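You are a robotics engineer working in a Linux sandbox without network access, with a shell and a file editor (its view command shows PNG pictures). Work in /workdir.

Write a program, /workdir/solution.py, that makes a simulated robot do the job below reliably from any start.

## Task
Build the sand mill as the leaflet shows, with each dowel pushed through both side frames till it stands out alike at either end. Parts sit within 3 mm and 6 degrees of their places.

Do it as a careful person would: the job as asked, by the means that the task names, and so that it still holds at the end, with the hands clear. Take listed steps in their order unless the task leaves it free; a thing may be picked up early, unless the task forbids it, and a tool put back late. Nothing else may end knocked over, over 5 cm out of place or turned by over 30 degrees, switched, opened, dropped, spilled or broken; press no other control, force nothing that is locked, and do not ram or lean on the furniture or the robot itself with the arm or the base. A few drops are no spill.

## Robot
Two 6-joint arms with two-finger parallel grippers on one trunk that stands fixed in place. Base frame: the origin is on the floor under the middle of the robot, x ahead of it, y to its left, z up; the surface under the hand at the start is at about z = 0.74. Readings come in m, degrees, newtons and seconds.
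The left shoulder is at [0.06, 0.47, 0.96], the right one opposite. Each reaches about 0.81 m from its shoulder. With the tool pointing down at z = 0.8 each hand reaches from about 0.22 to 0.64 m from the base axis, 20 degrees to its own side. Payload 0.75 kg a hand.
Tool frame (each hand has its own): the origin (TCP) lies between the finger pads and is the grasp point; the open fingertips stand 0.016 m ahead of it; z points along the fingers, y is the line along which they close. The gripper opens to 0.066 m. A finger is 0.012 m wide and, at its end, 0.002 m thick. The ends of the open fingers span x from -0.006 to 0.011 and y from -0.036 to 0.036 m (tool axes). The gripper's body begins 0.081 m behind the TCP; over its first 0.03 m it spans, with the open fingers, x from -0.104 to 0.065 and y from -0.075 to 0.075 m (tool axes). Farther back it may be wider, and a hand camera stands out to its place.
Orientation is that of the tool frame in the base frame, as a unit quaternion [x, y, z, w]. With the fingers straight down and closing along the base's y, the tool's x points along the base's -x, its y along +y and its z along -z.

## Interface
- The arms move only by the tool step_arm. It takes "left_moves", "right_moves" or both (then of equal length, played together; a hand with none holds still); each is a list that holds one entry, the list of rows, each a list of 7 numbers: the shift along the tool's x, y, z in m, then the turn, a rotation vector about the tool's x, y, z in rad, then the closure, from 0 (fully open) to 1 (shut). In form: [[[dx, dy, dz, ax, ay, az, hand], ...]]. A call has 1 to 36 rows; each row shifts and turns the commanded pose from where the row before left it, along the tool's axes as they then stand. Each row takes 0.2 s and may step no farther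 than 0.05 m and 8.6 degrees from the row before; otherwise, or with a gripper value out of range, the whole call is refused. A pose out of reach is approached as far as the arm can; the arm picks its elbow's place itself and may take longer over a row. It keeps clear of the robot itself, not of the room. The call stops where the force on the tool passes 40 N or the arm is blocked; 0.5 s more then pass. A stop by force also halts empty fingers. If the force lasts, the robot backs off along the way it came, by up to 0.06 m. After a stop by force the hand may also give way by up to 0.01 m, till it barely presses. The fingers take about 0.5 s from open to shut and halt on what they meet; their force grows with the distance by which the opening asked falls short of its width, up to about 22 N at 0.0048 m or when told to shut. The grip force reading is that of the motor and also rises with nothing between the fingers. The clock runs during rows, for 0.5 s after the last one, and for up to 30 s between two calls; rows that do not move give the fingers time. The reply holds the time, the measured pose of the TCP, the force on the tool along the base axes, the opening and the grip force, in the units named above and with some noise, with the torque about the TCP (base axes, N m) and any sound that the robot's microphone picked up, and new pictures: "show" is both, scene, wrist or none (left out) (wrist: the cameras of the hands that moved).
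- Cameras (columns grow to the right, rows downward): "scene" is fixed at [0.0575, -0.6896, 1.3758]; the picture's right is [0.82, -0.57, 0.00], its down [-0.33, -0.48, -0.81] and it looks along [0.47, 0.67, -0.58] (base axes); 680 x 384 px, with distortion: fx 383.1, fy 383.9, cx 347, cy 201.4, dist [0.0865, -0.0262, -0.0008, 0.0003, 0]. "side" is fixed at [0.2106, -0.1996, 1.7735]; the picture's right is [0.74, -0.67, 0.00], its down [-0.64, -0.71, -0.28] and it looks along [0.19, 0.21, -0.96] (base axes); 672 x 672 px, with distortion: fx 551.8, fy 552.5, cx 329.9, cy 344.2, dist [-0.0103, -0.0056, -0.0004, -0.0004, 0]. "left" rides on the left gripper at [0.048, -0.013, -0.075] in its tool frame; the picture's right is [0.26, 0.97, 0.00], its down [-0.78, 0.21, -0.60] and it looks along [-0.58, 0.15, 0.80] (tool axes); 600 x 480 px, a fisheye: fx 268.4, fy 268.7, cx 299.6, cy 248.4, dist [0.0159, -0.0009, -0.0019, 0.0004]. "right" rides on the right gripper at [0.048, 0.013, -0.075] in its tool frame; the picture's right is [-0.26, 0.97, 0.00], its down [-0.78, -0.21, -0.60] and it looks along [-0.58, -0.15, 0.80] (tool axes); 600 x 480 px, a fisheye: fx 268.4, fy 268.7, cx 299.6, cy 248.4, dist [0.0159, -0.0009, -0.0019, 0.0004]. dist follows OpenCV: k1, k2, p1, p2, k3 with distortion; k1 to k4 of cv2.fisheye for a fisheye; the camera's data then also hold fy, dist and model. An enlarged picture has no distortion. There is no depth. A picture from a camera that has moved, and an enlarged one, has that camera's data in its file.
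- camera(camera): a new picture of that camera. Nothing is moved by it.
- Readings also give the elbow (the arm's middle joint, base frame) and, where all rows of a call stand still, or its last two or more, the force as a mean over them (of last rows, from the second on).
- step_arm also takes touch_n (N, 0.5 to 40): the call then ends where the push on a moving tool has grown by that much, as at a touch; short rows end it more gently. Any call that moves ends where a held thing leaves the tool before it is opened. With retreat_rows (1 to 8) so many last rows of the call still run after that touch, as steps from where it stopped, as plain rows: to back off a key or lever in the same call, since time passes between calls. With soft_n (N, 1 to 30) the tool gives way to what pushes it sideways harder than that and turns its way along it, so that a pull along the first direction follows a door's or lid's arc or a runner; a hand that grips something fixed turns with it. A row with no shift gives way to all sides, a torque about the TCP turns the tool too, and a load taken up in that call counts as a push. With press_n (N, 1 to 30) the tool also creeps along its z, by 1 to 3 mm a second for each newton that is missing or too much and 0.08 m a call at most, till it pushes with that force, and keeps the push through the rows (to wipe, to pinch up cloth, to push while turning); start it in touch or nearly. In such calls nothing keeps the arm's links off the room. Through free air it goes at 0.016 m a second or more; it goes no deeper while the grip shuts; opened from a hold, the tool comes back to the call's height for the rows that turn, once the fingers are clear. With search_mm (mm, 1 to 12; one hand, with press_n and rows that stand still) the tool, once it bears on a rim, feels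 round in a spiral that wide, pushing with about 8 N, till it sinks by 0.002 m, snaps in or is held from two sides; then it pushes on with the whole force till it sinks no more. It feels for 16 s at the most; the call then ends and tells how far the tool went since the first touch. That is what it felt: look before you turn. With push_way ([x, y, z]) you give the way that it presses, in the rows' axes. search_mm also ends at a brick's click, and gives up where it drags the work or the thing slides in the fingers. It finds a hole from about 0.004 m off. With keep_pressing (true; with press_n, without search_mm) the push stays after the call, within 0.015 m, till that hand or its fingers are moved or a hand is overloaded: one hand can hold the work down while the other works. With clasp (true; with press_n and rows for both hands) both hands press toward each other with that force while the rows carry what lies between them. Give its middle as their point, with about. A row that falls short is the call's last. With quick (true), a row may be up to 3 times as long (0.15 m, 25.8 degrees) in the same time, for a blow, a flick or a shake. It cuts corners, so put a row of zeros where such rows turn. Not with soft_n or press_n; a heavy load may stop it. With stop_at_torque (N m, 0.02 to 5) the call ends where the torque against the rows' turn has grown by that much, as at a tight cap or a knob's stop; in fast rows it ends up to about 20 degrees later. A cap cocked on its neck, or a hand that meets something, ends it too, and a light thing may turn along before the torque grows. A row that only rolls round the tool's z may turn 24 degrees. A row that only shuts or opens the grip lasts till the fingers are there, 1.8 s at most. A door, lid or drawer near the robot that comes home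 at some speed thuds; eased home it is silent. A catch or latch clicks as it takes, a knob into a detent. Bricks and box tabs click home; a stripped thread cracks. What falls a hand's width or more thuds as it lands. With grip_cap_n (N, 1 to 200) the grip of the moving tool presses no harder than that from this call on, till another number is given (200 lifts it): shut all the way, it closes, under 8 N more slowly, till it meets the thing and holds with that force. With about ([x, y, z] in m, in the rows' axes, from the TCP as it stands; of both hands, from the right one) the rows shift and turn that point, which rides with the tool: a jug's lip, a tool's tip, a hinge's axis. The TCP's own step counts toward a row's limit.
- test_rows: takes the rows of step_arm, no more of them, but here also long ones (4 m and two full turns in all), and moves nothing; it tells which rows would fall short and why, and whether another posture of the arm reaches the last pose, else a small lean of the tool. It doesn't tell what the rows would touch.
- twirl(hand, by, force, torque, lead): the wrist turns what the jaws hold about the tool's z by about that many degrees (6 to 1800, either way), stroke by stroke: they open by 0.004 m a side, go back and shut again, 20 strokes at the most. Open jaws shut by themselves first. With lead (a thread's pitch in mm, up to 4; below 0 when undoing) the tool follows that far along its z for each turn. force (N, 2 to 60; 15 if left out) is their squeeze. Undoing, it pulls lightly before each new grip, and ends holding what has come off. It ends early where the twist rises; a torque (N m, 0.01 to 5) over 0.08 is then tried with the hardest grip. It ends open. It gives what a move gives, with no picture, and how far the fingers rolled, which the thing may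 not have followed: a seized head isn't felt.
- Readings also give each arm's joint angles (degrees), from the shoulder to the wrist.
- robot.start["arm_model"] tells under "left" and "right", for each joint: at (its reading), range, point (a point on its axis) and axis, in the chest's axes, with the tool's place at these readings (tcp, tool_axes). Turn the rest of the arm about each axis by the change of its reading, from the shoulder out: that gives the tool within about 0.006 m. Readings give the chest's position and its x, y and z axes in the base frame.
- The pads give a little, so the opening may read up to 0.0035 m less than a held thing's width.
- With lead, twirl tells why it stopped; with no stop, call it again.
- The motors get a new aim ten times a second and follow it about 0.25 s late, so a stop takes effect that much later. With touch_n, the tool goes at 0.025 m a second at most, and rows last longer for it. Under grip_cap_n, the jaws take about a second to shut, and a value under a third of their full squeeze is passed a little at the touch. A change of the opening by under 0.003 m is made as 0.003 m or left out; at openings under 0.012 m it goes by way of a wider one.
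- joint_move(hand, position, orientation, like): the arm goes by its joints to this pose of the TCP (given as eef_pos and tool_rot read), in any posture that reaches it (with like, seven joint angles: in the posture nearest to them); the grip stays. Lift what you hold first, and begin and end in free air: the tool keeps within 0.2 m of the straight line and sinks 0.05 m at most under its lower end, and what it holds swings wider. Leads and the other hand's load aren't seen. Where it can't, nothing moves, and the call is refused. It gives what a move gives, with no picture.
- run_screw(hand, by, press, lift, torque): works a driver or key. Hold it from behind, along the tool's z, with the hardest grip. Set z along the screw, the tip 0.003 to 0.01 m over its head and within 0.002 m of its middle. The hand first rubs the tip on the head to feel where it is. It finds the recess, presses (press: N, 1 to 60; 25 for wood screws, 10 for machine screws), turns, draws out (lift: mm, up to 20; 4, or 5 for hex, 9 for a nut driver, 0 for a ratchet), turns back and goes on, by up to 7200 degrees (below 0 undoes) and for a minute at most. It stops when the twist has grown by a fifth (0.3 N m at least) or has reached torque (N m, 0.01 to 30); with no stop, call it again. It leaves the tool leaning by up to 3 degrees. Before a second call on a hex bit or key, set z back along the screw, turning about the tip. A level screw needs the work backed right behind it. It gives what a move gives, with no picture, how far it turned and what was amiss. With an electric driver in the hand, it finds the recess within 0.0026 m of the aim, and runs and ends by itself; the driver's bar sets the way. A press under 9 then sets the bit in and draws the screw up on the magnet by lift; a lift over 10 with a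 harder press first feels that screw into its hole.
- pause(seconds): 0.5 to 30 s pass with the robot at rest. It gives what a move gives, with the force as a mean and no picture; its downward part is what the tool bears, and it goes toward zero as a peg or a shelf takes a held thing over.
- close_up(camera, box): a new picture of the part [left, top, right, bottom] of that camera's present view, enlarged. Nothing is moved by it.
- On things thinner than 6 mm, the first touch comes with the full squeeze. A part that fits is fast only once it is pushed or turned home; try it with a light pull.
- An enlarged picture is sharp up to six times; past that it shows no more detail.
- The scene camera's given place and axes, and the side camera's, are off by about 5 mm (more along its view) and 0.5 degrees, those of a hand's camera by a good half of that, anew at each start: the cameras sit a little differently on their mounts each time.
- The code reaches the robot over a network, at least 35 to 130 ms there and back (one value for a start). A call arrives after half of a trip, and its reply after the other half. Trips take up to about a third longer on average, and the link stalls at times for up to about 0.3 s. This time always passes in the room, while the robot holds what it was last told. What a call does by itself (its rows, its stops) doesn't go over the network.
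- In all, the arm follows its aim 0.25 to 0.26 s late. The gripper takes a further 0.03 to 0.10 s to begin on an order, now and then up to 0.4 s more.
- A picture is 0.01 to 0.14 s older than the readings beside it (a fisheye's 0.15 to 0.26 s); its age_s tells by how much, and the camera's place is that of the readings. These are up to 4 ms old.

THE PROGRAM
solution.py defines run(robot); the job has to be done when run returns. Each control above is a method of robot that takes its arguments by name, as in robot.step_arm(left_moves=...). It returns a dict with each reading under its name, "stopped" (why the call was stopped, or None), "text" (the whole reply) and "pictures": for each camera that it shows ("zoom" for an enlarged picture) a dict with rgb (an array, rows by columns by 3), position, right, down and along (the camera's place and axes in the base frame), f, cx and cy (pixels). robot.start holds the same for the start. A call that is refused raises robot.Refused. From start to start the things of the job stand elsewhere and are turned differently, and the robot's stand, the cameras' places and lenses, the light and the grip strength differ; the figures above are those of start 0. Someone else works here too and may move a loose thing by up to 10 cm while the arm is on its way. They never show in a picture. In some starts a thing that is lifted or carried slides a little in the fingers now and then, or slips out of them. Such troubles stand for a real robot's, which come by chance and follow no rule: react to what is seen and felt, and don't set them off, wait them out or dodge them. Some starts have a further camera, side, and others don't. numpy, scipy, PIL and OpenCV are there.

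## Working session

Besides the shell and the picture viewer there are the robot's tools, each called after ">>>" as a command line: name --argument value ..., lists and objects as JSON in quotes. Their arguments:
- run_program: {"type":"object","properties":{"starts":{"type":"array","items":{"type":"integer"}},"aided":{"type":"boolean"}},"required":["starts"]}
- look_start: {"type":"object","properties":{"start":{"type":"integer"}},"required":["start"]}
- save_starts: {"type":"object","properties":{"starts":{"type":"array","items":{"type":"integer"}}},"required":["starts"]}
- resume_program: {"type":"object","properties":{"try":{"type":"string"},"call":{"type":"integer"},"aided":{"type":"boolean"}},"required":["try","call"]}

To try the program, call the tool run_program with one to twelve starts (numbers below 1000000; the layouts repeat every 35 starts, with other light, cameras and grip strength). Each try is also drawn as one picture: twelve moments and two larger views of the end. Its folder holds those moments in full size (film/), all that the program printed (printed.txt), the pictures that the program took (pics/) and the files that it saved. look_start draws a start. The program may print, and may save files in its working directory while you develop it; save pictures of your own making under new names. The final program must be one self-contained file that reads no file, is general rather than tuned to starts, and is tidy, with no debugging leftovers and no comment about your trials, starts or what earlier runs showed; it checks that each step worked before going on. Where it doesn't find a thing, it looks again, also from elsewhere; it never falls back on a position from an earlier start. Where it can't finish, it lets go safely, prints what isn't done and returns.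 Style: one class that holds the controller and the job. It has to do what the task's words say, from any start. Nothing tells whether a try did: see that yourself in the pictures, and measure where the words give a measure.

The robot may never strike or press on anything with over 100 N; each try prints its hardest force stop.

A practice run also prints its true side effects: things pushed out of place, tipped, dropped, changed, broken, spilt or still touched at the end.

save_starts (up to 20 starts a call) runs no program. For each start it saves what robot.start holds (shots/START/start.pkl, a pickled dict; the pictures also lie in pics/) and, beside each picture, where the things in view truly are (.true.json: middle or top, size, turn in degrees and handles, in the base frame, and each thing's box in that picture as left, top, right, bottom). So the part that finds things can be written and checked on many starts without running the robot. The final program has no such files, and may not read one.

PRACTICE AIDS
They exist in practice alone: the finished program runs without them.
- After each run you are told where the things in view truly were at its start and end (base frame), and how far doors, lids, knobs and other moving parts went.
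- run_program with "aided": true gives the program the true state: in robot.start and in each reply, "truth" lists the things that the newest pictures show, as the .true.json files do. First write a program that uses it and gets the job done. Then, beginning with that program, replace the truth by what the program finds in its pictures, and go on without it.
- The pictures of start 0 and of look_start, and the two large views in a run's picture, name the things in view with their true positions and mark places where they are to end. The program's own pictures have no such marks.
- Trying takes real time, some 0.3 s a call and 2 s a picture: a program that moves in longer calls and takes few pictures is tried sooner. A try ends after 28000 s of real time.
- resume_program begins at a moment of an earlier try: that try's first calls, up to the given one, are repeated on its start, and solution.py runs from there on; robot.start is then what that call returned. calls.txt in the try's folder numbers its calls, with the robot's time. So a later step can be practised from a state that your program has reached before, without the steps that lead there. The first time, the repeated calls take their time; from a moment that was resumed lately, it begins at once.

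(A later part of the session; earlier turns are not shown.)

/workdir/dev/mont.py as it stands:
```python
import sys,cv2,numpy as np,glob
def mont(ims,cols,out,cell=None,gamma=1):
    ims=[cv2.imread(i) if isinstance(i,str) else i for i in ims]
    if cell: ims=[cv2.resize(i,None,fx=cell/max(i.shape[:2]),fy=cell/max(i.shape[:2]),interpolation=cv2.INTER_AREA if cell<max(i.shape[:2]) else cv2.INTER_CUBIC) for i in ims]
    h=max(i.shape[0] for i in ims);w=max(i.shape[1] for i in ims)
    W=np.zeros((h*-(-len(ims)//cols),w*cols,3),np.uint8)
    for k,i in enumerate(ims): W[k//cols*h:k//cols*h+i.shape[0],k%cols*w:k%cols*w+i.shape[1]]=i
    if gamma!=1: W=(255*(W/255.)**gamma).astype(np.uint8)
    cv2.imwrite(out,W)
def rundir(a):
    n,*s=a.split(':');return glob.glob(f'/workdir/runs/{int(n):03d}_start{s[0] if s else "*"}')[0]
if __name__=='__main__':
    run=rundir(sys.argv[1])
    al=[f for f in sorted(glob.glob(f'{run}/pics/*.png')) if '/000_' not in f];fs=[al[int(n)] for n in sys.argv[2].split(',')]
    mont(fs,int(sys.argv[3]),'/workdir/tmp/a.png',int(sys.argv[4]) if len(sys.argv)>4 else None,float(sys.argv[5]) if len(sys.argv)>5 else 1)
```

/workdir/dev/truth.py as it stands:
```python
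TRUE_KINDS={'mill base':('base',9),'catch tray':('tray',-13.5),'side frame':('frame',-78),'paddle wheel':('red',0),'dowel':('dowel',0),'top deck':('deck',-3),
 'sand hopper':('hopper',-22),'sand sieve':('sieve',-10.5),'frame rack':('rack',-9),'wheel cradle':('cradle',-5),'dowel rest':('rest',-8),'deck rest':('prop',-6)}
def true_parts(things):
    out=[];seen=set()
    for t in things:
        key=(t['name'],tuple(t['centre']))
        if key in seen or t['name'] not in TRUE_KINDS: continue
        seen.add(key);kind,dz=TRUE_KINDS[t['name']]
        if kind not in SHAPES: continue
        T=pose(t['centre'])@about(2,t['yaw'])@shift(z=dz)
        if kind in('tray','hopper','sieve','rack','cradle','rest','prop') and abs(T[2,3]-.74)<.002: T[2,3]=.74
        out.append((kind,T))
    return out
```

```bash
cd /workdir; cat dev/log.sh; cat dev/x_all.py; cat dev/harness.py; for s in 36 37 39 40 41 42 44 45; do echo == $s; grep -h SETBACK runs/039_start$s/log.txt | cut -c1-170; done
```

```text
#!/bin/bash
# log.sh RUN[:START] from_call to_call [grep]
d=$(python3 -c "import sys;sys.path.insert(0,'/workdir/dev');from mont import rundir;print(rundir('$1'))")
grep -v "joints allow" $d/log.txt | awk -v a=${2:-0} -v b=${3:-99999} '{if(substr($1,1,1)=="["){n=substr($1,2)+0}; if(n>=a&&n<=b)print}' | sed -E 's/^\[([0-9]+) [0-9]+s\]/\1/; s/  */ /g; s/\[ /[/g; s/-?0\.([] ])/0\1/g; s/: True//; s/ sur / s/; s/ n / n/; s/ sh / /' | grep -E "${4:-.}" | grep -vE "^[0-9]+ go " | sed 's/np.float64//g; s/\(\.[0-9][0-9]\)[0-9]*/\1/g' | grep -vE '^ ' | cut -c1-${W:-150}
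exec(open('/workdir/dev/harness.py').read())
def dump():
    for n,v in(('matches',MATCHES),('pics',PICS),('servo',SERVO)): pickle.dump(v,open(n+'.pkl','wb'))
def checkpoint(name):
    f=getattr(SandMill,name)
    def g(self,*a,**k):
        try: return f(self,*a,**k)
        finally: save(self,f'{SPY.n}_{name}');dump()
    setattr(SandMill,name,g)
for _n in('survey','place_base','seat','axle','pin','recover'): checkpoint(_n)
def run(robot):
    m,tag=begin(robot)
    try:
        done=m.build();m.finish()
        print('DONE' if done else 'NOT DONE',list(m.fitted),'t',SPY.t,'calls',SPY.n,'cpu',time.process_time())
    except Exception as e:
        print('FAILED',repr(e));say(traceback.format_exc())
    dump()
import pickle, os, sys, time, json, traceback
sys.path[:0]=['/workdir','/workdir/dev']
exec(open('/workdir/dev/truth.py').read())
np.set_printoptions(precision=2,suppress=True,linewidth=200)
def mmdeg(T): return np.round(log(T)/np.r_[[MM]*3,[DEG]*3],1)
class Spy:
    def __init__(s,r): s.r=r;s.start=r.start;s.Refused=r.Refused;s.n=0;s.pic=0;s.t=0;s.truth=[]
    known=[]
    def dog(s,truth):
        for x in truth:
            same=[y for y in s.known if y['name']==x['name']];d=[np.abs(np.subtract(x['centre'],y['centre'])).max() for y in same]
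            if x['name'] in('leaflet',) or x['centre'][2]>0.95 or (d and min(d)<0.0025): continue
            if WATCH and d and min(d)<0.02: s.known.remove(same[int(np.argmin(d))]);say('  MOVED',x['name'],same[int(np.argmin(d))]['centre'],'->',x['centre'],x.get('tilt'))
            s.known.append(x)
    def __getattr__(s,k):
        f=getattr(s.r,k)
        def g(**a):
            s.n+=1;out=f(**a);s.t=out.get('t',s.t)
            if out.get('pictures'): s.pic+=1;s.truth=out.get('truth',[])
            if k=='step_arm' and WATCH: s.dog(s.r.camera(camera='scene').get('truth') or [])
            else: s.dog(out.get('truth') or [])
            if k in('step_arm','joint_move'):
                extra=[l for l in out['text'].split('\n') if not l.startswith(('t:','left_','right_','chest','truth','left joints','right joints')) and l.strip()]
                if extra or out['stopped']: say('  TEXT',out['stopped'],' | '.join(extra)[:300])
            return out
        return g
WATCH=os.path.exists('/workdir/tmp/watch')
LOG=open('log.txt','w');SPY=None;MATCHES=[]
def say(*a):
    print(f'[{SPY.n} {SPY.t:.0f}s]',*a,file=LOG,flush=True)
def wrap(name,after=None):
    f=getattr(SandMill,name)
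    def g(self,*a,**k):
        say(name,*[x for x in a if isinstance(x,(str,int,np.integer,list))and len(str(x))<60]);t=time.process_time()
        out=f(self,*a,**k)
        if after: after(self,out,*a,**k)
        return out
    setattr(SandMill,name,g)
def state(self,out,hand,*a,**k):
    say('   ->',hand,'tcp',self.place(hand)[:3,3]/MM,'open %.1f'%self.opening[hand],'F',self.reply[hand+'_ft_force'],'grip',self.reply[hand+'_finger_force'])
for _n in('go','watch','pick','check_hold','let_go','hand_over','fetch','line_up','push_home','nudge','brace','settle','examine','move','seat','axle','pin','put_aside','survey','find','review','recover','withdraw','clear_site','place_base','finish','resume','lay_down','empty_hands','step_aside'): wrap(_n)
for _n in('grip','press','limit_grip'): wrap(_n,state)
_trim=SandMill.trim
def trim(self,hand,T,*a,**k):
    d=mmdeg(inv(T)@self.place(hand));_trim(self,hand,T,*a,**k);say('  trim',hand,d,'->',mmdeg(inv(T)@self.place(hand)))
SandMill.trim=trim
_match=SandMill.match
def match(self,picture,name):
    cam=picture['hand']+' camera';guess=inv(self.place(cam))@self.place(name);doubt=self.doubt(name,cam)+MODEL_ERROR
    screens=self.screens(picture['hand'],self.place(cam),but=[name])
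    jolt=self.jolt(name);out=_match(self,picture,name);f=self.last_fit
    MATCHES.append(dict(pic=picture['number'],name=name,kind=self.kind[name],guess=guess,doubt=doubt,jolt=jolt,out=out,pose=f and f['pose'],
        screens=[(next(k for k,v in FORMS.items() if v['solids'] is s),T,m) for s,T,m in screens]))
    say(f"  m{len(MATCHES)-1} p{picture['number']} {picture['hand'][0]}{'' if picture.get('model')=='fisheye' else 'z'} {name}: {out}",*([f"{'WIDE' if f.get('jolted') else ''} sh {f['share']:.2f}/{f['weakest']:.2f} n {f['count']} sur {f.get('surprise',0):.0f}",mmdeg(inv(guess)@f['pose'])] if f else []))
    return out
SandMill.match=match
PICS={}
_develop=SandMill.develop
def develop(self,hand,picture):
    out=_develop(self,hand,picture);out['number']=SPY.pic
    PICS[SPY.pic]={k:v for k,v in picture.items() if k!='rgb'}|{'table':self.table_tone[hand],'hand':hand,'eye':self.place(hand+' camera')}
    return out
SandMill.develop=develop
FORMS=dict(SHAPES,f1=FINGERS[1],f2=FINGERS[-1],pl=PALMS['left'],pr=PALMS['right'],link=LINK)
SERVO=[]
_send=SandMill.send
def send(self,aims,**k):
    before=dict(self.q);_send(self,aims,**k)
    for h,p in aims.items(): SERVO.append(dict(n=SPY.n,hand=h,q0=before[h],q1=self.q[h],aims=backward(p),load=self.held(h),by=[f.name for f in traceback.extract_stack() if f.name in('trim','line','go','press','set_opening','send','play')][0]))
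SandMill.send=send
def save(m,tag):
    pickle.dump(({k:v for k,v in m.__dict__.items() if k not in('robot','last_fit','fitted','lens','reply')}|{'fitted':list(m.fitted)},SPY.n,tag),open(f'state_{tag}.pkl','wb'));say('SAVED',tag)
def start_number(): return int(os.getcwd().split('start')[-1].split('_')[0])
def begin(robot):
    global SPY
    SPY=Spy(robot);SPY.dog(robot.start.get('truth') or [])
    if robot.start['t']>0:
        d,SPY.n,tag=pickle.load(open(open('/workdir/tmp/resume.txt').read().strip(),'rb'))
        m=SandMill.__new__(SandMill);m.__dict__.update(d);m.robot=SPY;m.take(robot.start)
        return m,tag
    return SandMill(SPY),None
def steps(m,tag,todo):
    names=[n for n,_ in todo]
    try:
        for n,f in todo[names.index(tag)+1 if tag else 0:]:
            f();save(m,n)
    except Exception as e:
        print('FAILED',repr(e));say(traceback.format_exc())
    pickle.dump(MATCHES,open('matches.pkl','wb'));pickle.dump(SERVO,open('servo.pkl','wb'))
def truth_init(m):
    import tools_layout
    d=os.getcwd();os.chdir('/workdir');P=true_parts(tools_layout.things(int(d.split('start')[-1].split('_')[0])%35));os.chdir(d);n={}
    for kind,T in P:
        n[kind]=n.get(kind,0)+1
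        m.add(kind+(f' {n[kind]}' if kind in('frame','dowel','red') else ''),None,T,spread((1,1,.3),(.3,.3,1)),kind)

def status(m):
    B=inv(m.place('base'));out=[]
    for n,k in m.kind.items():
        if m.carried_by(m.parent[n],'base'):
            T=B@m.place(n);out.append(f"{n} {np.round(T[:3,3]/MM,1)}"+(f" lean {-np.degrees(T[1,2]):.1f}" if k=='frame' else ''))
    say('STATUS',*out)
    if 'truth' not in m.robot.start: return
    t=m.robot.camera(camera='scene').get('truth') or [];b=[x for x in t if x['name']=='mill base']
    if b:
        Bt=inv(pose(b[0]['centre'])@about(2,b[0]['yaw'])@shift(z=9))
        say('TRUTH',*[f"{x['name'][-5:]} {np.round(apply(Bt,x['centre'])/MM)}"+(f" t{x['tilt']}" if 'frame' in x['name'] else '') for x in t if x is not b[0] and 'tray' not in x['name'] and np.abs(apply(Bt,x['centre'])[:2]).max()<.08])
== 36
[49 108s] SETBACK ("the hopper isn't where it was", 'hopper') ['assemble', 'g', 'g', 'place_base', 'g', 'clear_site', 'g', 'put_aside', 'g', 'move', 'g', 'fetch', 'g', 'p
[106 224s] SETBACK ('the arm stopped in row 7 (left hand): the held thing left the tool; the commanded pose is now the measured one',) ['assemble', 'g', 'g', 'place_base'
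[656 980s] SETBACK ("the dowel 3 doesn't go through",) ['assemble', 'g', 'g', 'axle', 'feed']
[677 1039s] SETBACK ('the arm stopped in row 9 (right hand): the force on the tool passed its limit at 43 N (the readings are from after the stop); the commanded pose is 
[709 1118s] SETBACK ('the right arm fell short',) ['g', 'g', 'recover', 'g', 'review', 'g', 'find', 'g', 'watch', 'travel', 'follow']
== 37
[78 154s] SETBACK ('the arm stopped in row 8 (left hand): the held thing left the tool; the commanded pose is now the measured one',) ['assemble', 'g', 'g', 'seat', 'g', 
[142 276s] SETBACK ('the right arm fell short',) ['assemble', 'g', 'g', 'seat', 'g', 'fetch', 'g', 'pick', 'g', 'grip', 'trim', 'trim', 'line', 'follow']
[174 334s] SETBACK ('the tray has slipped', 'tray') ['assemble', 'g', 'g', 'seat', 'g', 'check_hold']
[229 449s] SETBACK ('the tray lies badly in the fingers',) ['assemble', 'g', 'g', 'seat', 'turn_costs']
[230 451s] SETBACK ('the red is out of reach', 'red') ['assemble', 'g', 'g', 'place_base', 'g', 'clear_site', 'g', 'put_aside', 'g', 'move', 'g', 'fetch']
[246 520s] SETBACK ('the red is out of reach', 'red') ['assemble', 'g', 'g', 'place_base', 'g', 'clear_site', 'g', 'put_aside', 'g', 'move', 'g', 'fetch']
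[753 1321s] SETBACK ("the frame 2 isn't where it was put", 'frame 2') ['assemble', 'g', 'g', 'axle', 'g', 'settle', 'g', 'examine']
[783 1375s] SETBACK ("the dowel 4 isn't where it was put", 'dowel 4') ['g', 'g', 'recover', 'g', 'settle', 'g', 'examine']
[816 1441s] SETBACK ("the dowel 4 isn't where it was put", 'dowel 4') ['g', 'g', 'recover', 'g', 'settle', 'g', 'examine']
[851 1514s] SETBACK ('the end of the dowel 4 is out of reach',) ['g', 'g', 'recover', 'g', 'settle', 'g', 'resume']
[874 1554s] SETBACK ('the end of the dowel 4 is out of reach',) ['g', 'g', 'recover', 'g', 'settle', 'g', 'resume']
[898 1596s] SETBACK ("the frame 1 isn't where it was put", 'frame 1') ['g', 'g', 'recover', 'g', 'settle', 'g', 'examine']
[910 1623s] SETBACK ('the right arm fell short',) ['g', 'g', 'recover', 'find_lost', 'g', 'find', 'g', 'watch', 'travel', 'follow']
[935 1681s] SETBACK ('the arm stopped in row 10 (right hand): the arm was blocked (hand on something outside); the commanded pose is now the measured one',) ['g', 'g', 'r
[1006 1841s] SETBACK ('the right arm fell short',) ['g', 'g', 'recover', 'g', 'review', 'g', 'find', 'g', 'g', 'survey', 'g', 'watch', 'travel', 'follow']
[1038 1904s] SETBACK ('the right arm fell short',) ['assemble', 'g', 'g', 'survey', 'g', 'watch', 'travel', 'follow']
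== 39
[494 705s] SETBACK ("the red isn't where it was", 'red') ['assemble', 'g', 'g', 'axle', 'g', 'fetch', 'g', 'pick', 'g', 'grip']
[560 829s] SETBACK ('the right arm fell short',) ['assemble', 'g', 'g', 'axle', 'g', 'fetch', 'g', 'hand_over', 'g', 'go', 'travel', 'follow']
[627 955s] SETBACK ('the fingers missed the red', 'red') ['assemble', 'g', 'g', 'axle', 'g', 'fetch', 'g', 'pick', 'g', 'grip']
[713 1114s] SETBACK ('the fingers missed the red', 'red') ['assemble', 'g', 'g', 'axle', 'g', 'fetch', 'g', 'pick', 'g', 'grip']
[767 1227s] SETBACK ('the dowel 3 is out of reach', 'dowel 3') ['assemble', 'g', 'g', 'axle', 'g', 'fetch']
[830 1340s] SETBACK ('the fingers missed the red', 'red') ['assemble', 'g', 'g', 'axle', 'g', 'fetch', 'g', 'pick', 'g', 'grip']
[842 1370s] SETBACK ('the arm stopped in row 11 (left hand): the held thing left the tool; the commanded pose is now the measured one',) ['g', 'g', 'recover', 'g', 'empty
[866 1425s] SETBACK ('the dowel 3 is out of reach', 'dowel 3') ['assemble', 'g', 'g', 'axle', 'g', 'fetch']
== 40
[702 975s] SETBACK ('the arm stopped in row 6 (right hand): the held thing left the tool; the commanded pose is now the measured one',) ['assemble', 'g', 'g', 'axle', 'g'
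[782 1097s] SETBACK ('a small move leads out of reach',) ['g', 'g', 'recover', 'g', 'settle', 'g', 'resume', 'g', 'push_home', 'feed', 'play']
[879 1245s] SETBACK ("the dowel 2 doesn't go through",) ['g', 'g', 'recover', 'g', 'settle', 'g', 'resume', 'g', 'push_home', 'feed']
[1056 1522s] SETBACK ("the dowel 2 doesn't go through",) ['g', 'g', 'recover', 'g', 'settle', 'g', 'resume', 'g', 'push_home', 'feed']
[1093 1570s] SETBACK ("the dowel 2 isn't where it was put", 'dowel 2') ['g', 'g', 'recover', 'g', 'settle', 'g', 'examine']
[1139 1645s] SETBACK ("the dowel 2 isn't where it was put", 'dowel 2') ['g', 'g', 'recover', 'g', 'settle', 'g', 'examine']
[1211 1745s] SETBACK ("the dowel 2 isn't where it was put", 'dowel 2') ['g', 'g', 'recover', 'g', 'settle', 'g', 'examine']
[1283 1848s] SETBACK ("the dowel 2 isn't where it was put", 'dowel 2') ['g', 'g', 'recover', 'g', 'settle', 'g', 'examine']
== 41
[80 157s] SETBACK ('the arm stopped in row 8 (left hand): the held thing left the tool; the commanded pose is now the measured one',) ['assemble', 'g', 'g', 'place_base',
[475 713s] SETBACK ("the dowel 1 doesn't go through",) ['assemble', 'g', 'g', 'axle', 'feed']
[488 749s] SETBACK ('the arm stopped in row 13 (right hand): the held thing left the tool; the commanded pose is now the measured one',) ['g', 'g', 'recover', 'g', 'empty
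== 42
[207 382s] SETBACK ('the left arm fell short',) ['assemble', 'g', 'g', 'axle', 'g', 'fetch', 'g', 'hand_over', 'g', 'go', 'travel', 'follow', 'follow']
[278 516s] SETBACK ('the left arm fell short',) ['assemble', 'g', 'g', 'axle', 'g', 'go', 'travel', 'follow']
[314 598s] SETBACK ('the dowel 4 is out of reach', 'dowel 4') ['assemble', 'g', 'g', 'axle', 'g', 'fetch']
[562 944s] SETBACK ("the dowel 4 doesn't go through",) ['assemble', 'g', 'g', 'axle', 'feed']
[599 996s] SETBACK ("the frame 2 isn't where it was put", 'frame 2') ['g', 'g', 'recover', 'g', 'settle', 'g', 'examine']
[640 1075s] SETBACK ("the frame 2 isn't where it was put", 'frame 2') ['g', 'g', 'recover', 'g', 'settle', 'g', 'examine']
[681 1147s] SETBACK ("the frame 2 isn't where it was put", 'frame 2') ['g', 'g', 'recover', 'g', 'settle', 'g', 'examine']
[723 1224s] SETBACK ("the frame 2 isn't where it was put", 'frame 2') ['g', 'g', 'recover', 'g', 'settle', 'g', 'examine']
[768 1310s] SETBACK ("the frame 2 isn't where it was put", 'frame 2') ['g', 'g', 'recover', 'g', 'settle', 'g', 'examine']
[811 1387s] SETBACK ("the frame 2 isn't where it was put", 'frame 2') ['g', 'g', 'recover', 'g', 'settle', 'g', 'examine']
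[859 1475s] SETBACK ("the frame 2 isn't where it was put", 'frame 2') ['g', 'g', 'recover', 'g', 'settle', 'g', 'examine']
== 44
[56 121s] SETBACK ("the base isn't where it was", 'base') ['assemble', 'g', 'g', 'place_base', 'g', 'move', 'g', 'fetch', 'g', 'pick', 'g', 'grip']
[113 243s] SETBACK ('the tray lies badly in the fingers',) ['assemble', 'g', 'g', 'seat', 'turn_costs']
[149 305s] SETBACK ('the tray lies badly in the fingers',) ['assemble', 'g', 'g', 'seat', 'turn_costs']
[426 724s] SETBACK ('the arm stopped in row 9 (right hand): the held thing left the tool; the commanded pose is now the measured one',) ['assemble', 'g', 'g', 'axle', 'g'
[502 872s] SETBACK ('the dowel 4 is out of reach', 'dowel 4') ['assemble', 'g', 'g', 'axle', 'g', 'fetch']
[942 1414s] SETBACK ("the dowel 3 doesn't go through",) ['assemble', 'g', 'g', 'axle', 'feed']
[1039 1545s] SETBACK ("the dowel 3 doesn't go through",) ['g', 'g', 'recover', 'g', 'settle', 'g', 'resume', 'g', 'push_home', 'feed']
[1125 1667s] SETBACK ("the dowel 3 doesn't go through",) ['g', 'g', 'recover', 'g', 'settle', 'g', 'resume', 'g', 'push_home', 'feed']
[1211 1788s] SETBACK ("the dowel 3 doesn't go through",) ['g', 'g', 'recover', 'g', 'settle', 'g', 'resume', 'g', 'push_home', 'feed']
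[1306 1917s] SETBACK ("the dowel 3 doesn't go through",) ['g', 'g', 'recover', 'g', 'settle', 'g', 'resume', 'g', 'push_home', 'feed']
[1441 2112s] SETBACK ("the dowel 3 doesn't go through",) ['g', 'g', 'recover', 'g', 'settle', 'g', 'resume', 'g', 'push_home', 'feed']
== 45
[43 97s] SETBACK ("the red isn't where it was", 'red') ['assemble', 'g', 'g', 'place_base', 'g', 'clear_site', 'g', 'put_aside', 'g', 'move', 'g', 'fetch', 'g', 'pick', '
[154 296s] SETBACK ('the tray lies badly in the fingers',) ['assemble', 'g', 'g', 'seat', 'turn_costs']
[237 418s] SETBACK ('the frame 1 lies badly in the fingers',) ['assemble', 'g', 'g', 'seat', 'turn_costs']
[315 537s] SETBACK ('the left arm fell short',) ['assemble', 'g', 'g', 'seat', 'clear_for', 'g', 'step_aside', 'g', 'go', 'travel', 'follow']
[605 923s] SETBACK ('the arm stopped in row 4 (right hand): the held thing left the tool; the commanded pose is now the measured one',) ['assemble', 'g', 'g', 'axle', 'g'
[695 1090s] SETBACK ('the arm stopped in row 7 (right hand): the held thing left the tool; the commanded pose is now the measured one',) ['assemble', 'g', 'g', 'axle', 'g
[953 1452s] SETBACK ("the dowel 2 doesn't go through",) ['assemble', 'g', 'g', 'axle', 'feed']
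[1041 1583s] SETBACK ("the dowel 2 doesn't go through",) ['g', 'g', 'recover', 'g', 'settle', 'g', 'resume', 'g', 'push_home', 'feed']
[1315 1942s] SETBACK ('the arm stopped in row 3 (left hand): the held thing left the tool; the commanded pose is now the measured one',) ['assemble', 'g', 'g', 'pin', 'en
```

```bash
cd /workdir; W=170 dev/log.sh 039:36 380 660 "FED|ENTERED|backed|HOLDER|TRUTH|braced" | tail -42; echo; W=170 dev/log.sh 039:44 760 945 "FED|ENTERED|HOLDER|TRUTH|braced"
```

```text
393 ENTERED ((0.20), (71.55))
394 backed 2.39 [-0.4 -2.2 -0.2]
399 FED [-0.1 -62.8 -0.3 0.5 -0.2 0.2] [-0.3 -2.1 0.3] lean -0.8 [(0.2), (-0.8)] base [369.6 45.3 14.6]
400 backed 2.23 [-0.4 -2.1 0.4]
405 FED [0.1 -54.8 0.4 -0.5 -0.2 0.4] [-0.4 -2.1 0.7] lean -0.9 [(0.2), (-0.9)] base [369.7 45.5 14.6]
406 backed 2.03 [-0.6 -1.9 0.3]
411 FED [-0.3 -47.6 -1. 0.7 0 -0.2] [-0.6 -2. 0.1] lean -0.0 [(0.2), (-0.0)] base [369.8 45.3 14.6]
412 backed 2.26 [-0.6 -1.9 0 ]
417 FED [0.2 -39.1 -0.7 -0.4 -0.2 -0.1] [-0.6 -1.8 0.1] lean 0.1 [(0.1), (0.1)] base [369.7 45.3 14.6]
418 backed 2.58 [-0.6 -1.9 0.2]
423 FED [0.3 -30 0.7 -0.1 -0.5 0.6] [-0.4 -1.9 0.4] lean 0.1 [(0.1), (0.1)] base [369.6 45.4 14.6]
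424 backed 2.91 [-0.3 -2. 0.5]
429 FED [0.2 -25. 0.3 -0.3 -0.4 0.2] [-0.2 -2. 0.9] lean 0.1 [(0.0), (0.1)] base [369.9 45.4 14.7]
439 braced [-1. 1. 1.5 -0.3 0.2 -0.2] lean [(0.5), (-0.8)]
444 FED [-0.4 -18.6 -0.5 0.3 -0.5 0.2] None lean -1.3 [(0.1), (-1.3)] base [370 46.1 14.8]
449 FED [-0.2 -13. -0.5 0.6 -0.5 0.1] None lean 0.2 [(0.1), (0.2)] base [370 46.1 14.8]
450 TRUTH frame [0 -24. 78.] t0 frame [0 26. 78.] t0 wheel [24. 3. 53.] dowel [24. -12. 54.]
480 TRUTH frame [0 -25. 78.] t0 frame [-1. 25. 78.] t0 wheel [23. 2. 53.] dowel [24. 0 54.]
553 backed 2.5 [0.5 -0.9 1.1]
555 backed 2.5 [0.3 -0.9 1.1]
555 HOLDER gap 5.35 tool [1. -1.4 17.6 1.4 0.7 1.2] lean [(-4.2), (0.2)]
578 ENTERED ((2.52), (72.37))
581 backed 3.12 [-0.3 0.5 1.4]
586 FED [0.3 -71.2 1.4 -1.8 0.2 0.7] [0.5 -0.2 0.3] lean 2.3 [(0.9), (2.3)] base [370.8 46.6 14.9]
591 backed 4.51 [1.5 -5.4 0.8]
596 FED [0.3 -72.1 1.1 -1.7 0.1 0.8] [2.4 -1.9 1.7] lean -0.0 [(-0.3), (-0.0)] base [371.1 46.4 15. ]
601 backed 4.75 [2.7 -2.9 1. ]
606 FED [-0.1 -70.7 -0.6 0.8 0.3 0.1] [8.2 -0.6 2.8] lean 1.4 [(0.5), (1.4)] base [371.3 46.3 15. ]
611 backed 5.0 [5.5 -2.6 0.2]
616 FED [0.3 -71.1 -1.2 1.2 0.2 0.4] [8.5 -1.3 -1. ] lean 2.4 [(3.4), (2.4)] base [371.6 47.1 15. ]
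621 backed 5.0 [6.8 -3.3 1.6]
626 FED [1. -70.4 2.3 -2.3 -0.3 1.1] [6.9 -1.2 0.8] lean 0.6 [(1.5), (0.6)] base [371.5 47.2 15.1]
631 backed 5.0 [5.7 -3.3 -1. ]
636 FED [-0.4 -68.4 -1.3 1. 0.3 -0.7] [7.8 -1.4 -1.6] lean 1.3 [(3.3), (1.3)] base [371.7 47.4 14.9]
641 backed 5.0 [6.9 -4. -0.1]
646 FED [0.2 -71.8 1.3 -1.4 0.2 0.1] [8.9 -1.8 0.9] lean 1.1 [(3.7), (1.1)] base [371.6 48.7 14.6]
651 backed 5.0 [7.7 -3.2 0.6]
656 FED [-0.4 -71.7 0.2 0.2 0.6 -0.6] [8.5 -1.9 1. ] lean 0.9 [(3.9), (0.9)] base [370.9 50.6 14.2]

808 HOLDER gap 4.66 tool [-1.1 0.7 17.1 2.1 -1.1 -0.4] lean [(-0.4), (-0.3)]
821 ENTERED ((1.43), (71.95))
830 FED [-0.5 -60.4 0.7 -0.6 -0.3 0.6] [-0.3 -1.4 -0.3] lean 0.3 [(0.3), (0.0)] base [372.1 -67.9 166.4]
838 FED [0.7 -55.6 0.1 0.2 -0.1 1.6] [0.5 -2.2 0.6] lean -0.8 [(-0.8), (-0.2)] base [372.2 -67.8 166.4]
844 FED [-0.7 -51. 0.3 0.4 -0.3 -0.8] [1.1 -2.3 0.7] lean -0.8 [(-0.8), (-0.2)] base [372.2 -67.9 166.4]
850 FED [-0.3 -49.2 0.3 0.2 -0.2 -0.4] [1.2 -2.2 0.6] lean -0.6 [(-0.6), (-0.2)] base [372.2 -68. 166.3]
857 FED [-0.4 -45.2 0.4 -0.2 -0.8 -1. ] [1.4 -2.3 0.3] lean -0.6 [(-0.6), (-0.1)] base [372.2 -67.7 166.3]
864 FED [-0.3 -40.2 0.4 0.2 -0.2 1.4] [0.3 -1.8 0.4] lean 0.0 [(0.0), (-0.1)] base [372.3 -67.8 166.3]
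870 FED [-0.6 -35.5 0.5 0.3 -0.1 0.8] [0.6 -1.8 0.6] lean -0.1 [(-0.1), (-0.2)] base [372.2 -67.7 166.3]
876 FED [-0.2 -32.8 0.3 0.8 -0.1 1. ] [0.9 -1.8 0.8] lean -0.0 [(-0.0), (-0.2)] base [372.4 -67.8 166.3]
883 FED [0.2 -30.3 0.3 0.5 -0.3 -0.1] [1.5 -2.1 0.5] lean -0.3 [(-0.3), (-0.0)] base [372.4 -67.8 166.2]
893 FED [-0.3 -30.6 0.4 2.2 -0.6 -0.7] [1.4 -0.2 1.3] lean -0.4 [(-0.4), (0.3)] base [373.4 -67.7 166.1]
902 FED [-0.6 -28.8 0.5 0.4 -0.6 1.1] [-0.7 1.4 0.6] lean -0.1 [(-0.1), (-0.4)] base [376.5 -68.1 165.7]
912 FED [-0.1 -30.5 0.6 1.1 -0.2 0 ] [0.9 -0.2 1.2] lean -1.4 [(-1.4), (-0.2)] base [377.2 -68.1 165.5]
922 FED [0.4 -30.9 0.5 1.9 -0.3 -0.1] [1.8 -0.3 1. ] lean -1.5 [(-1.5), (-0.1)] base [377.7 -68.3 165.4]
932 FED [-0.1 -29.2 0.3 0.1 -0.6 1.1] [0.1 1.5 0.1] lean -0.1 [(-0.1), (-0.1)] base [379.3 -68.3 165.3]
942 FED [-0.8 -30.9 0.5 1.3 -0.7 -0.3] [1.2 -0.5 1.1] lean -0.2 [(-0.2), (-0.1)] base [381.3 -68.7 164.9]
```

View /workdir/tmp/leaflet.png

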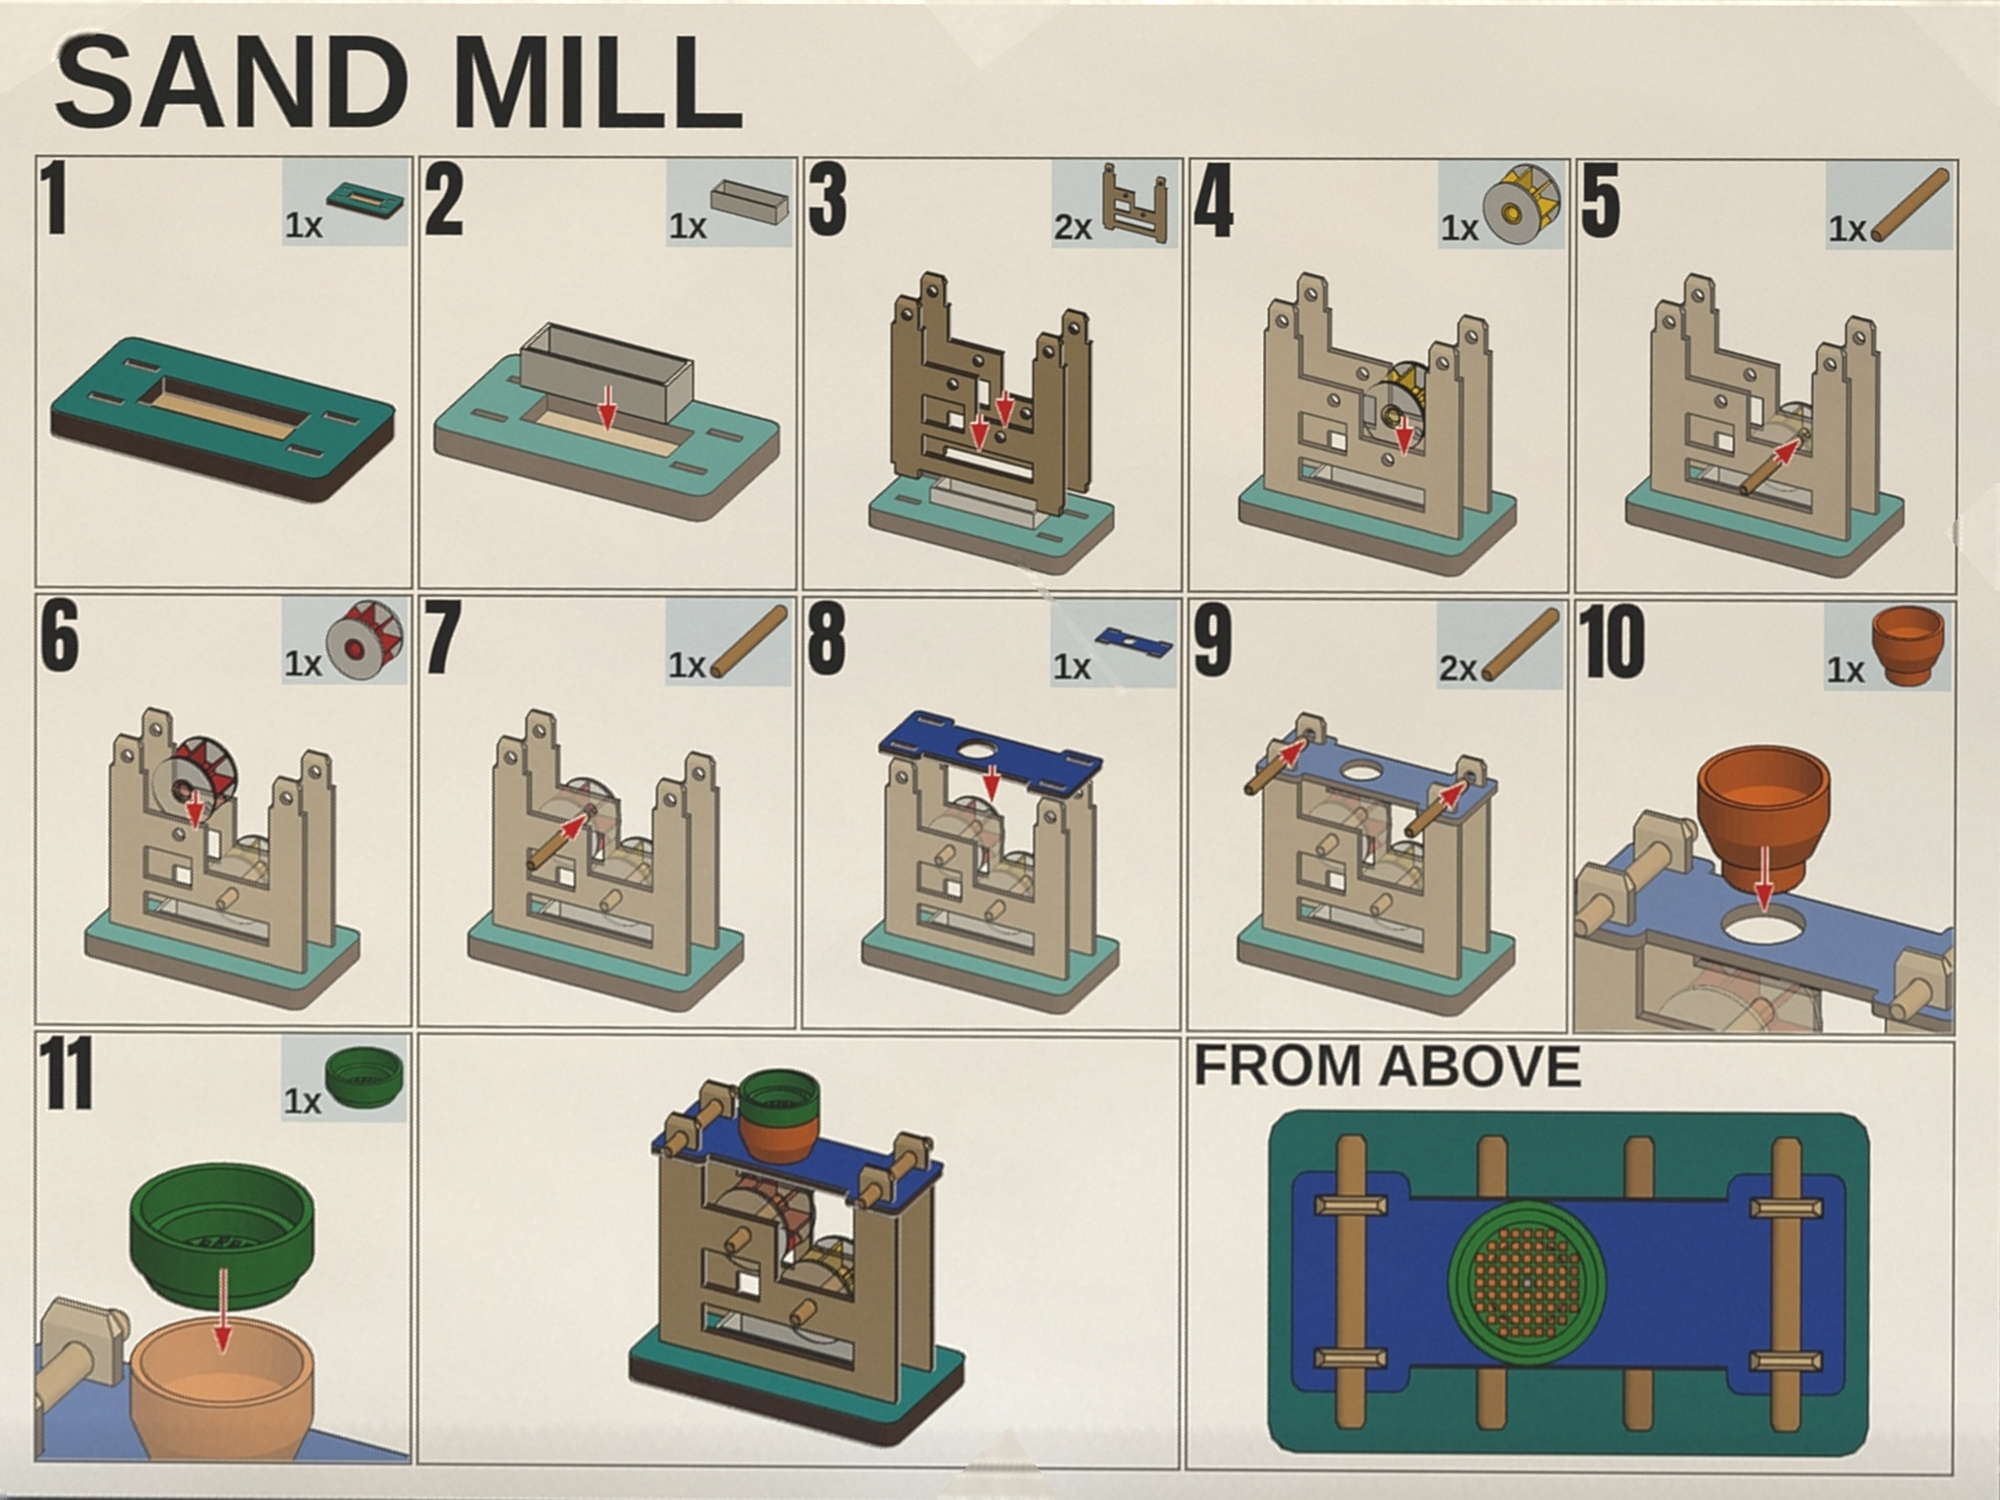

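```bash
cd /workdir; W=150 dev/log.sh 039:44 943 1130 "FED|ENTERED|HOLDER|TRUTH|braced|STATUS"; W=150 dev/log.sh 039:44 1440 1600 "FED|ENTERED|HOLDER|TRUTH|braced"; W=150 dev/log.sh 039:44 1005 1020 | head -40
```

```text
974 STATUS frame 1 [-0.2 -25. 0.4] lean -1.9 frame 2 [-0.2 25.6 -0.2] lean -3.2 red [-26.7 2.3 94.9] dowel 3 [-25.9 -25.1 94.5] tray [-0.6 0.7 -11.2] 
975 TRUTH frame [0 -30 78.] t3 frame [0 23. 78.] t2 wheel [-24. -3. 53.] wheel [26. -4. 89.] dowel [-24. -1. 54.] dowel [27. 25. 95.]
992 braced [-0.8 -2.9 -0.9 0.2 0.1 0.4] lean [(0.1), (1.2)]
997 FED [-0.4 -28. -2.7 -3.9 -89.9 3. ] None lean 1.1 [(1.1), (0.9)] base [383.6 -69.3 165. ]
1003 FED [-0.3 -27.8 -1.2 -2.6 -90 2.1] None lean 0.3 [(0.3), (0.4)] base [383.7 -69.8 165.2]
1009 FED [0.3 -27.8 0.1 -1. -90.1 0.7] None lean 0.1 [(0.1), (0.2)] base [384.1 -71.2 165.5]
1015 FED [0 -28. -0.7 -0.8 -89.9 0.5] None lean 0.0 [(0.0), (-0.1)] base [384.6 -72.9 166. ]
1021 FED [-0.5 -27.8 -0.8 0 -89.8 -0.3] None lean 0.1 [(0.1), (-0.2)] base [385. -73.7 166.2]
1027 FED [-0.3 -27.8 -0.6 0.2 -89.9 -0.3] None lean -0.0 [(-0.0), (-0.3)] base [385.1 -74.3 166.4]
1033 FED [0.2 -27.9 -0.2 0.6 -90.3 -0.8] None lean -0.0 [(-0.0), (-0.4)] base [385.2 -74.8 166.8]
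1039 FED [0.3 -27.9 0.2 0.9 -90.1 -1. ] None lean -0.1 [(-0.1), (-0.6)] base [385. -75.7 167.1]
1060 STATUS frame 1 [0.1 -25. 0.7] lean -1.6 frame 2 [-0.3 25.4 -0.5] lean -3.2 red [-26.6 2.1 95. ] dowel 3 [-25.6 -25.2 94.3] tray [-0.6 0.7 -11.2] 
1061 TRUTH frame [0 -30 78.] t3 frame [0 23. 78.] t2 wheel [-24. -3. 53.] wheel [27. -4. 89.] dowel [-24. -2. 54.] dowel [26. 25. 95.]
1078 braced [-0.4 -3.8 4.1 0.4 0.3 0.7] lean [(0.4), (1.6)]
1083 FED [-0.1 -27.2 -3. -3.1 -88.9 3.6] None lean 0.8 [(0.8), (1.5)] base [388.7 -78.1 167.6]
1089 FED [-0.4 -27.1 -1.7 -2.6 -89. 2.6] None lean 0.3 [(0.3), (1.0)] base [389.5 -79.2 167.8]
1095 FED [0.1 -27.3 -1.5 -1.7 -88.7 1.9] None lean -0.1 [(-0.1), (0.6)] base [390.1 -80.3 168.1]
1101 FED [0.4 -27.4 -0.7 -1.1 -89. 0.5] None lean -0.1 [(-0.1), (0.2)] base [390.9 -81.7 168.5]
1107 FED [-0.4 -27.3 -1.4 -0.9 -88.8 0.9] None lean 0.0 [(0.0), (0.3)] base [391.3 -82.4 168.7]
1113 FED [-0.4 -27.3 -0.9 -0.7 -89. 0.7] None lean -0.0 [(-0.0), (-0.0)] base [391.5 -84.2 169.4]
1119 FED [0 -27.4 -0.4 -0.1 -89. 0.6] None lean -0.1 [(-0.1), (-0.2)] base [392. -85.6 170 ]
1125 FED [0.3 -27.6 -1.2 -0.8 -88.9 0 ] None lean -0.5 [(-0.5), (-0.6)] base [392.8 -88.3 171.1]
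1441 FED [0.2 -27. -0.6 -1.8 -88.7 -0.1] None lean -0.0 [(-0.0), (0.5)] base [411.9 -122. -174.6]
1470 TRUTH frame [1. -27. 78.] t2 frame [-1. 25. 78.] t0 wheel [-24. 0 53.] wheel [26. -1. 90] dowel [-24. 1. 54.] dowel [25. 27. 94.]
1487 braced [-0.3 -2.7 4. 0.4 0.4 0.1] lean [(-0.0), (1.3)]
1492 FED [-0.6 -26.1 -2. -2.3 -83. 0.8] None lean 1.0 [(1.0), (2.1)] base [414.5 -123.8 -174.2]
1498 FED [-0.7 -26.2 -1. -2.4 -83.3 1. ] None lean 0.3 [(0.3), (1.4)] base [415.3 -124.6 -173.9]
1504 FED [-0.5 -26.2 -0.7 -1.5 -83.3 -0.5] None lean -0.1 [(-0.1), (0.7)] base [416.2 -125.7 -173.8]
1510 FED [0.2 -24.2 -0.4 -1.2 -83.4 -0.4] None lean -1.3 [(-1.3), (-1.0)] base [417.1 -126.9 -173.6]
1516 FED [-0.5 -21.1 -0.9 -0.1 -83.1 -0.6] None lean -0.9 [(-0.9), (-0.5)] base [417.6 -127.2 -173.6]
1521 FED [-0.3 -16. -1. -0.5 -83.1 -0.1] None lean -0.9 [(-0.9), (-0.6)] base [417.7 -127.3 -173.5]
1525 FED [-0.2 -12.7 -0.5 -0.3 -83.3 -0.7] None lean -1.0 [(-1.0), (-0.7)] base [417.7 -127.3 -173.5]
1526 TRUTH frame [-1. -24. 78.] t1 frame [0 26. 78.] t1 wheel [-24. 2. 53.] wheel [25. -1. 94.] dowel [-24. 2. 54.] dowel [26. 14. 94.]
1548 TRUTH frame [0 -25. 78.] t0 frame [0 25. 78.] t0 wheel [-24. 1. 53.] wheel [26. -2. 93.] dowel [-24. 2. 54.] dowel [26. 0 94.]
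1558 braced [-0.1 0 -0.1 0.1 -0.1 0 ] lean [(-0.0), (0.0)]
1572 TRUTH frame [0 -25. 78.] t0 frame [0 25. 78.] t0 wheel [-24. -1. 53.] wheel [26. -2. 93.] dowel [-24. -1. 54.] dowel [26. 0 94.]
1005 feed r1.8 [-0.3 -27.4 0.4 -1.9 -90 2.3] [5.1, -2.4, -0.3] [0.7, 0.5, -1.4]
1006 feed r1.8 [-0.1 -27.1 0.2 -1.8 -90.2 2.4] [4.9, -2.6, -0.5] [2.0, -0.6, 0.1]
1007 feed r1.8 [0.2 -27. 0.3 -2. -90.1 2.8] [5.2, -2.1, 1.2] [0.3, 0.9, 0.2]
1008 m847 p339 r base 0.44/0.25 n65 s3 [-0.8 1.1 0 0 0.1 0.2]
1008 m848 p339 r frame 1 0.78/0.38 n106 s1 [0.1 0 -0.2 0.2 0.1 0.1]
1008 m849 p339 r frame 2 0.63/0.24 n187 s1 [-0.2 0 -0.1 0.1 -0.1 0.1]
1008 m850 p339 r dowel 3 0.92/0.91 n36 s1 [0.4 -0.5 -0.2 0 0 -0.2]
1009 m851 p340 l base: None
1009 m852 p340 l frame 1 0.91/0.87 n330 s2 [0.1 0.3 0.4 0.1 0 0 ]
1009 m853 p340 l frame 2 0.85/0.55 n109 s5 [-0.3 0 -0.5 0 -0.1 0.1]
1009 m854 p340 l dowel 3 0.78/0.49 n43 s2 [1.5 0.3 0 0.1 0 -1.6]
1009 FED [0.3 -27.8 0.1 -1. -90.1 0.7] None lean 0.1 [(0.1), (0.2)] base [384.1 -71.2 165.5]
1011 feed r2.4 [0.1 -28. 0.8 -0.7 -89.9 1.2] [5.6, -2.9, 0.0] [1.2, 0.7, 0.4]
1012 feed r2.4 [-0.7 -27.4 0.3 -0.8 -89.8 1. ] [4.9, -2.5, 0.0] [0.8, 0.4, -0.8]
1013 feed r2.4 [-0.4 -27.1 0.2 -0.7 -89.9 1.1] [4.7, -1.9, -0.2] [0.8, -0.2, -0.2]
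1014 m855 p341 r base 0.46/0.34 n66 s9 [-1. 1.8 0 0 0.1 0.5]
1014 m856 p341 r frame 1 0.77/0.32 n107 s0 [-0.1 0.1 0 0 0 0 ]
1014 m857 p341 r frame 2 0.65/0.26 n183 s0 [0 0 -0.1 0.3 0 0.1]
1014 m858 p341 r dowel 3 0.93/0.91 n36 s0 [-0.1 0.2 0.1 0 0 -0.1]
1015 m859 p342 l base: None
1015 m860 p342 l frame 1 0.89/0.82 n327 s1 [0.1 -0.1 0.3 0.1 0 0 ]
1015 m861 p342 l frame 2 0.86/0.55 n107 s1 [-0.1 0 -0.2 0 -0.1 0.1]
1015 m862 p342 l dowel 3 0.74/0.43 n43 s0 [-0.1 0 0.1 0.1 0 -0.3]
1015 FED [0 -28. -0.7 -0.8 -89.9 0.5] None lean 0.0 [(0.0), (-0.1)] base [384.6 -72.9 166. ]
1017 feed r0.0 [-0.9 -27.7 -0.3 -0.7 -89.8 0.5] [-3.0, 4.1, 2.6] [0.2, -0.1, -1.0]
1018 feed r0.0 [-1. -27.3 -0.8 -0.4 -89.8 0.6] [-0.8, 3.3, 5.3] [0.0, -1.0, -0.3]
1019 feed r0.0 [-1.4 -27.1 -0.8 -0.3 -89.7 0.6] [-0.4, 3.0, 3.0] [-0.8, 0.2, -0.5]
1020 m863 p343 r base 0.43/0.25 n67 s2 [-0.5 0.7 0 0 0 0.2]
1020 m864 p343 r frame 1 0.76/0.30 n107 s1 [-0.3 0 0.1 -0.1 -0.1 0 ]
1020 m865 p343 r frame 2 0.65/0.26 n183 s0 [0.1 0 -0.1 0.2 0 0 ]
1020 m866 p343 r dowel 3 0.92/0.91 n36 s0 [0.1 -0.2 -0.3 -0.4 0 0 ]
```

```bash
cd /workdir; cat dev/show.py | head -40; python3 dev/show.py 039:44 855w,859w,858w,862w 2 900
```

```text
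"""show.py RUN[:START] m1,m2,.. cols [cell]: overlays of logged matches (guess yellow, fit magenta) -> tmp/a.png"""
import sys
exec(open('/workdir/dev/lib.py').read())
from mont import rundir
FORMS=dict(SHAPES,f1=FINGERS[1],f2=FINGERS[-1],pl=PALMS['left'],pr=PALMS['right'],link=LINK)
def pic(run,n):
    fs=sorted((f for f in glob.glob(run+'/pics/*.png') if '/000_' not in f),key=lambda f:int(f.split('/')[-1].split('_')[0]))
    p=pickle.load(open(run+'/pics.pkl','rb'))[n];p['rgb']=cv2.imread(fs[n-1])[:,:,::-1].copy();return p
def load(run,k):
    M=pickle.load(open(run+'/matches.pkl','rb'))[k];p=pic(run,M['pic'])
    p['tone']=tones(p['rgb'])-p['table']+np.float32([0,0,0 if p.get('model')=='fisheye' else .2])
    return M,p,[(FORMS[n]['solids'],T,m) for n,T,m in M['screens']]
if __name__=='__main__':
    run=rundir(sys.argv[1]);ims=[]
    for k in sys.argv[2].split(','):
        M,p,scr=load(run,int(k.strip('gwr')));T=M['guess'] if 'g' in k or M['pose'] is None else M['pose']
        im=draw(p,[] if 'r' in k else [(SHAPES[M['kind']],T,scr)],2,'w' not in k).copy();cv2.putText(im,k,(5,25),0,.9,(0,255,0),2);ims.append(im)
    mont(ims,int(sys.argv[3]),'/workdir/tmp/a.png',int(sys.argv[4]) if len(sys.argv)>4 else 600,.8)
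```

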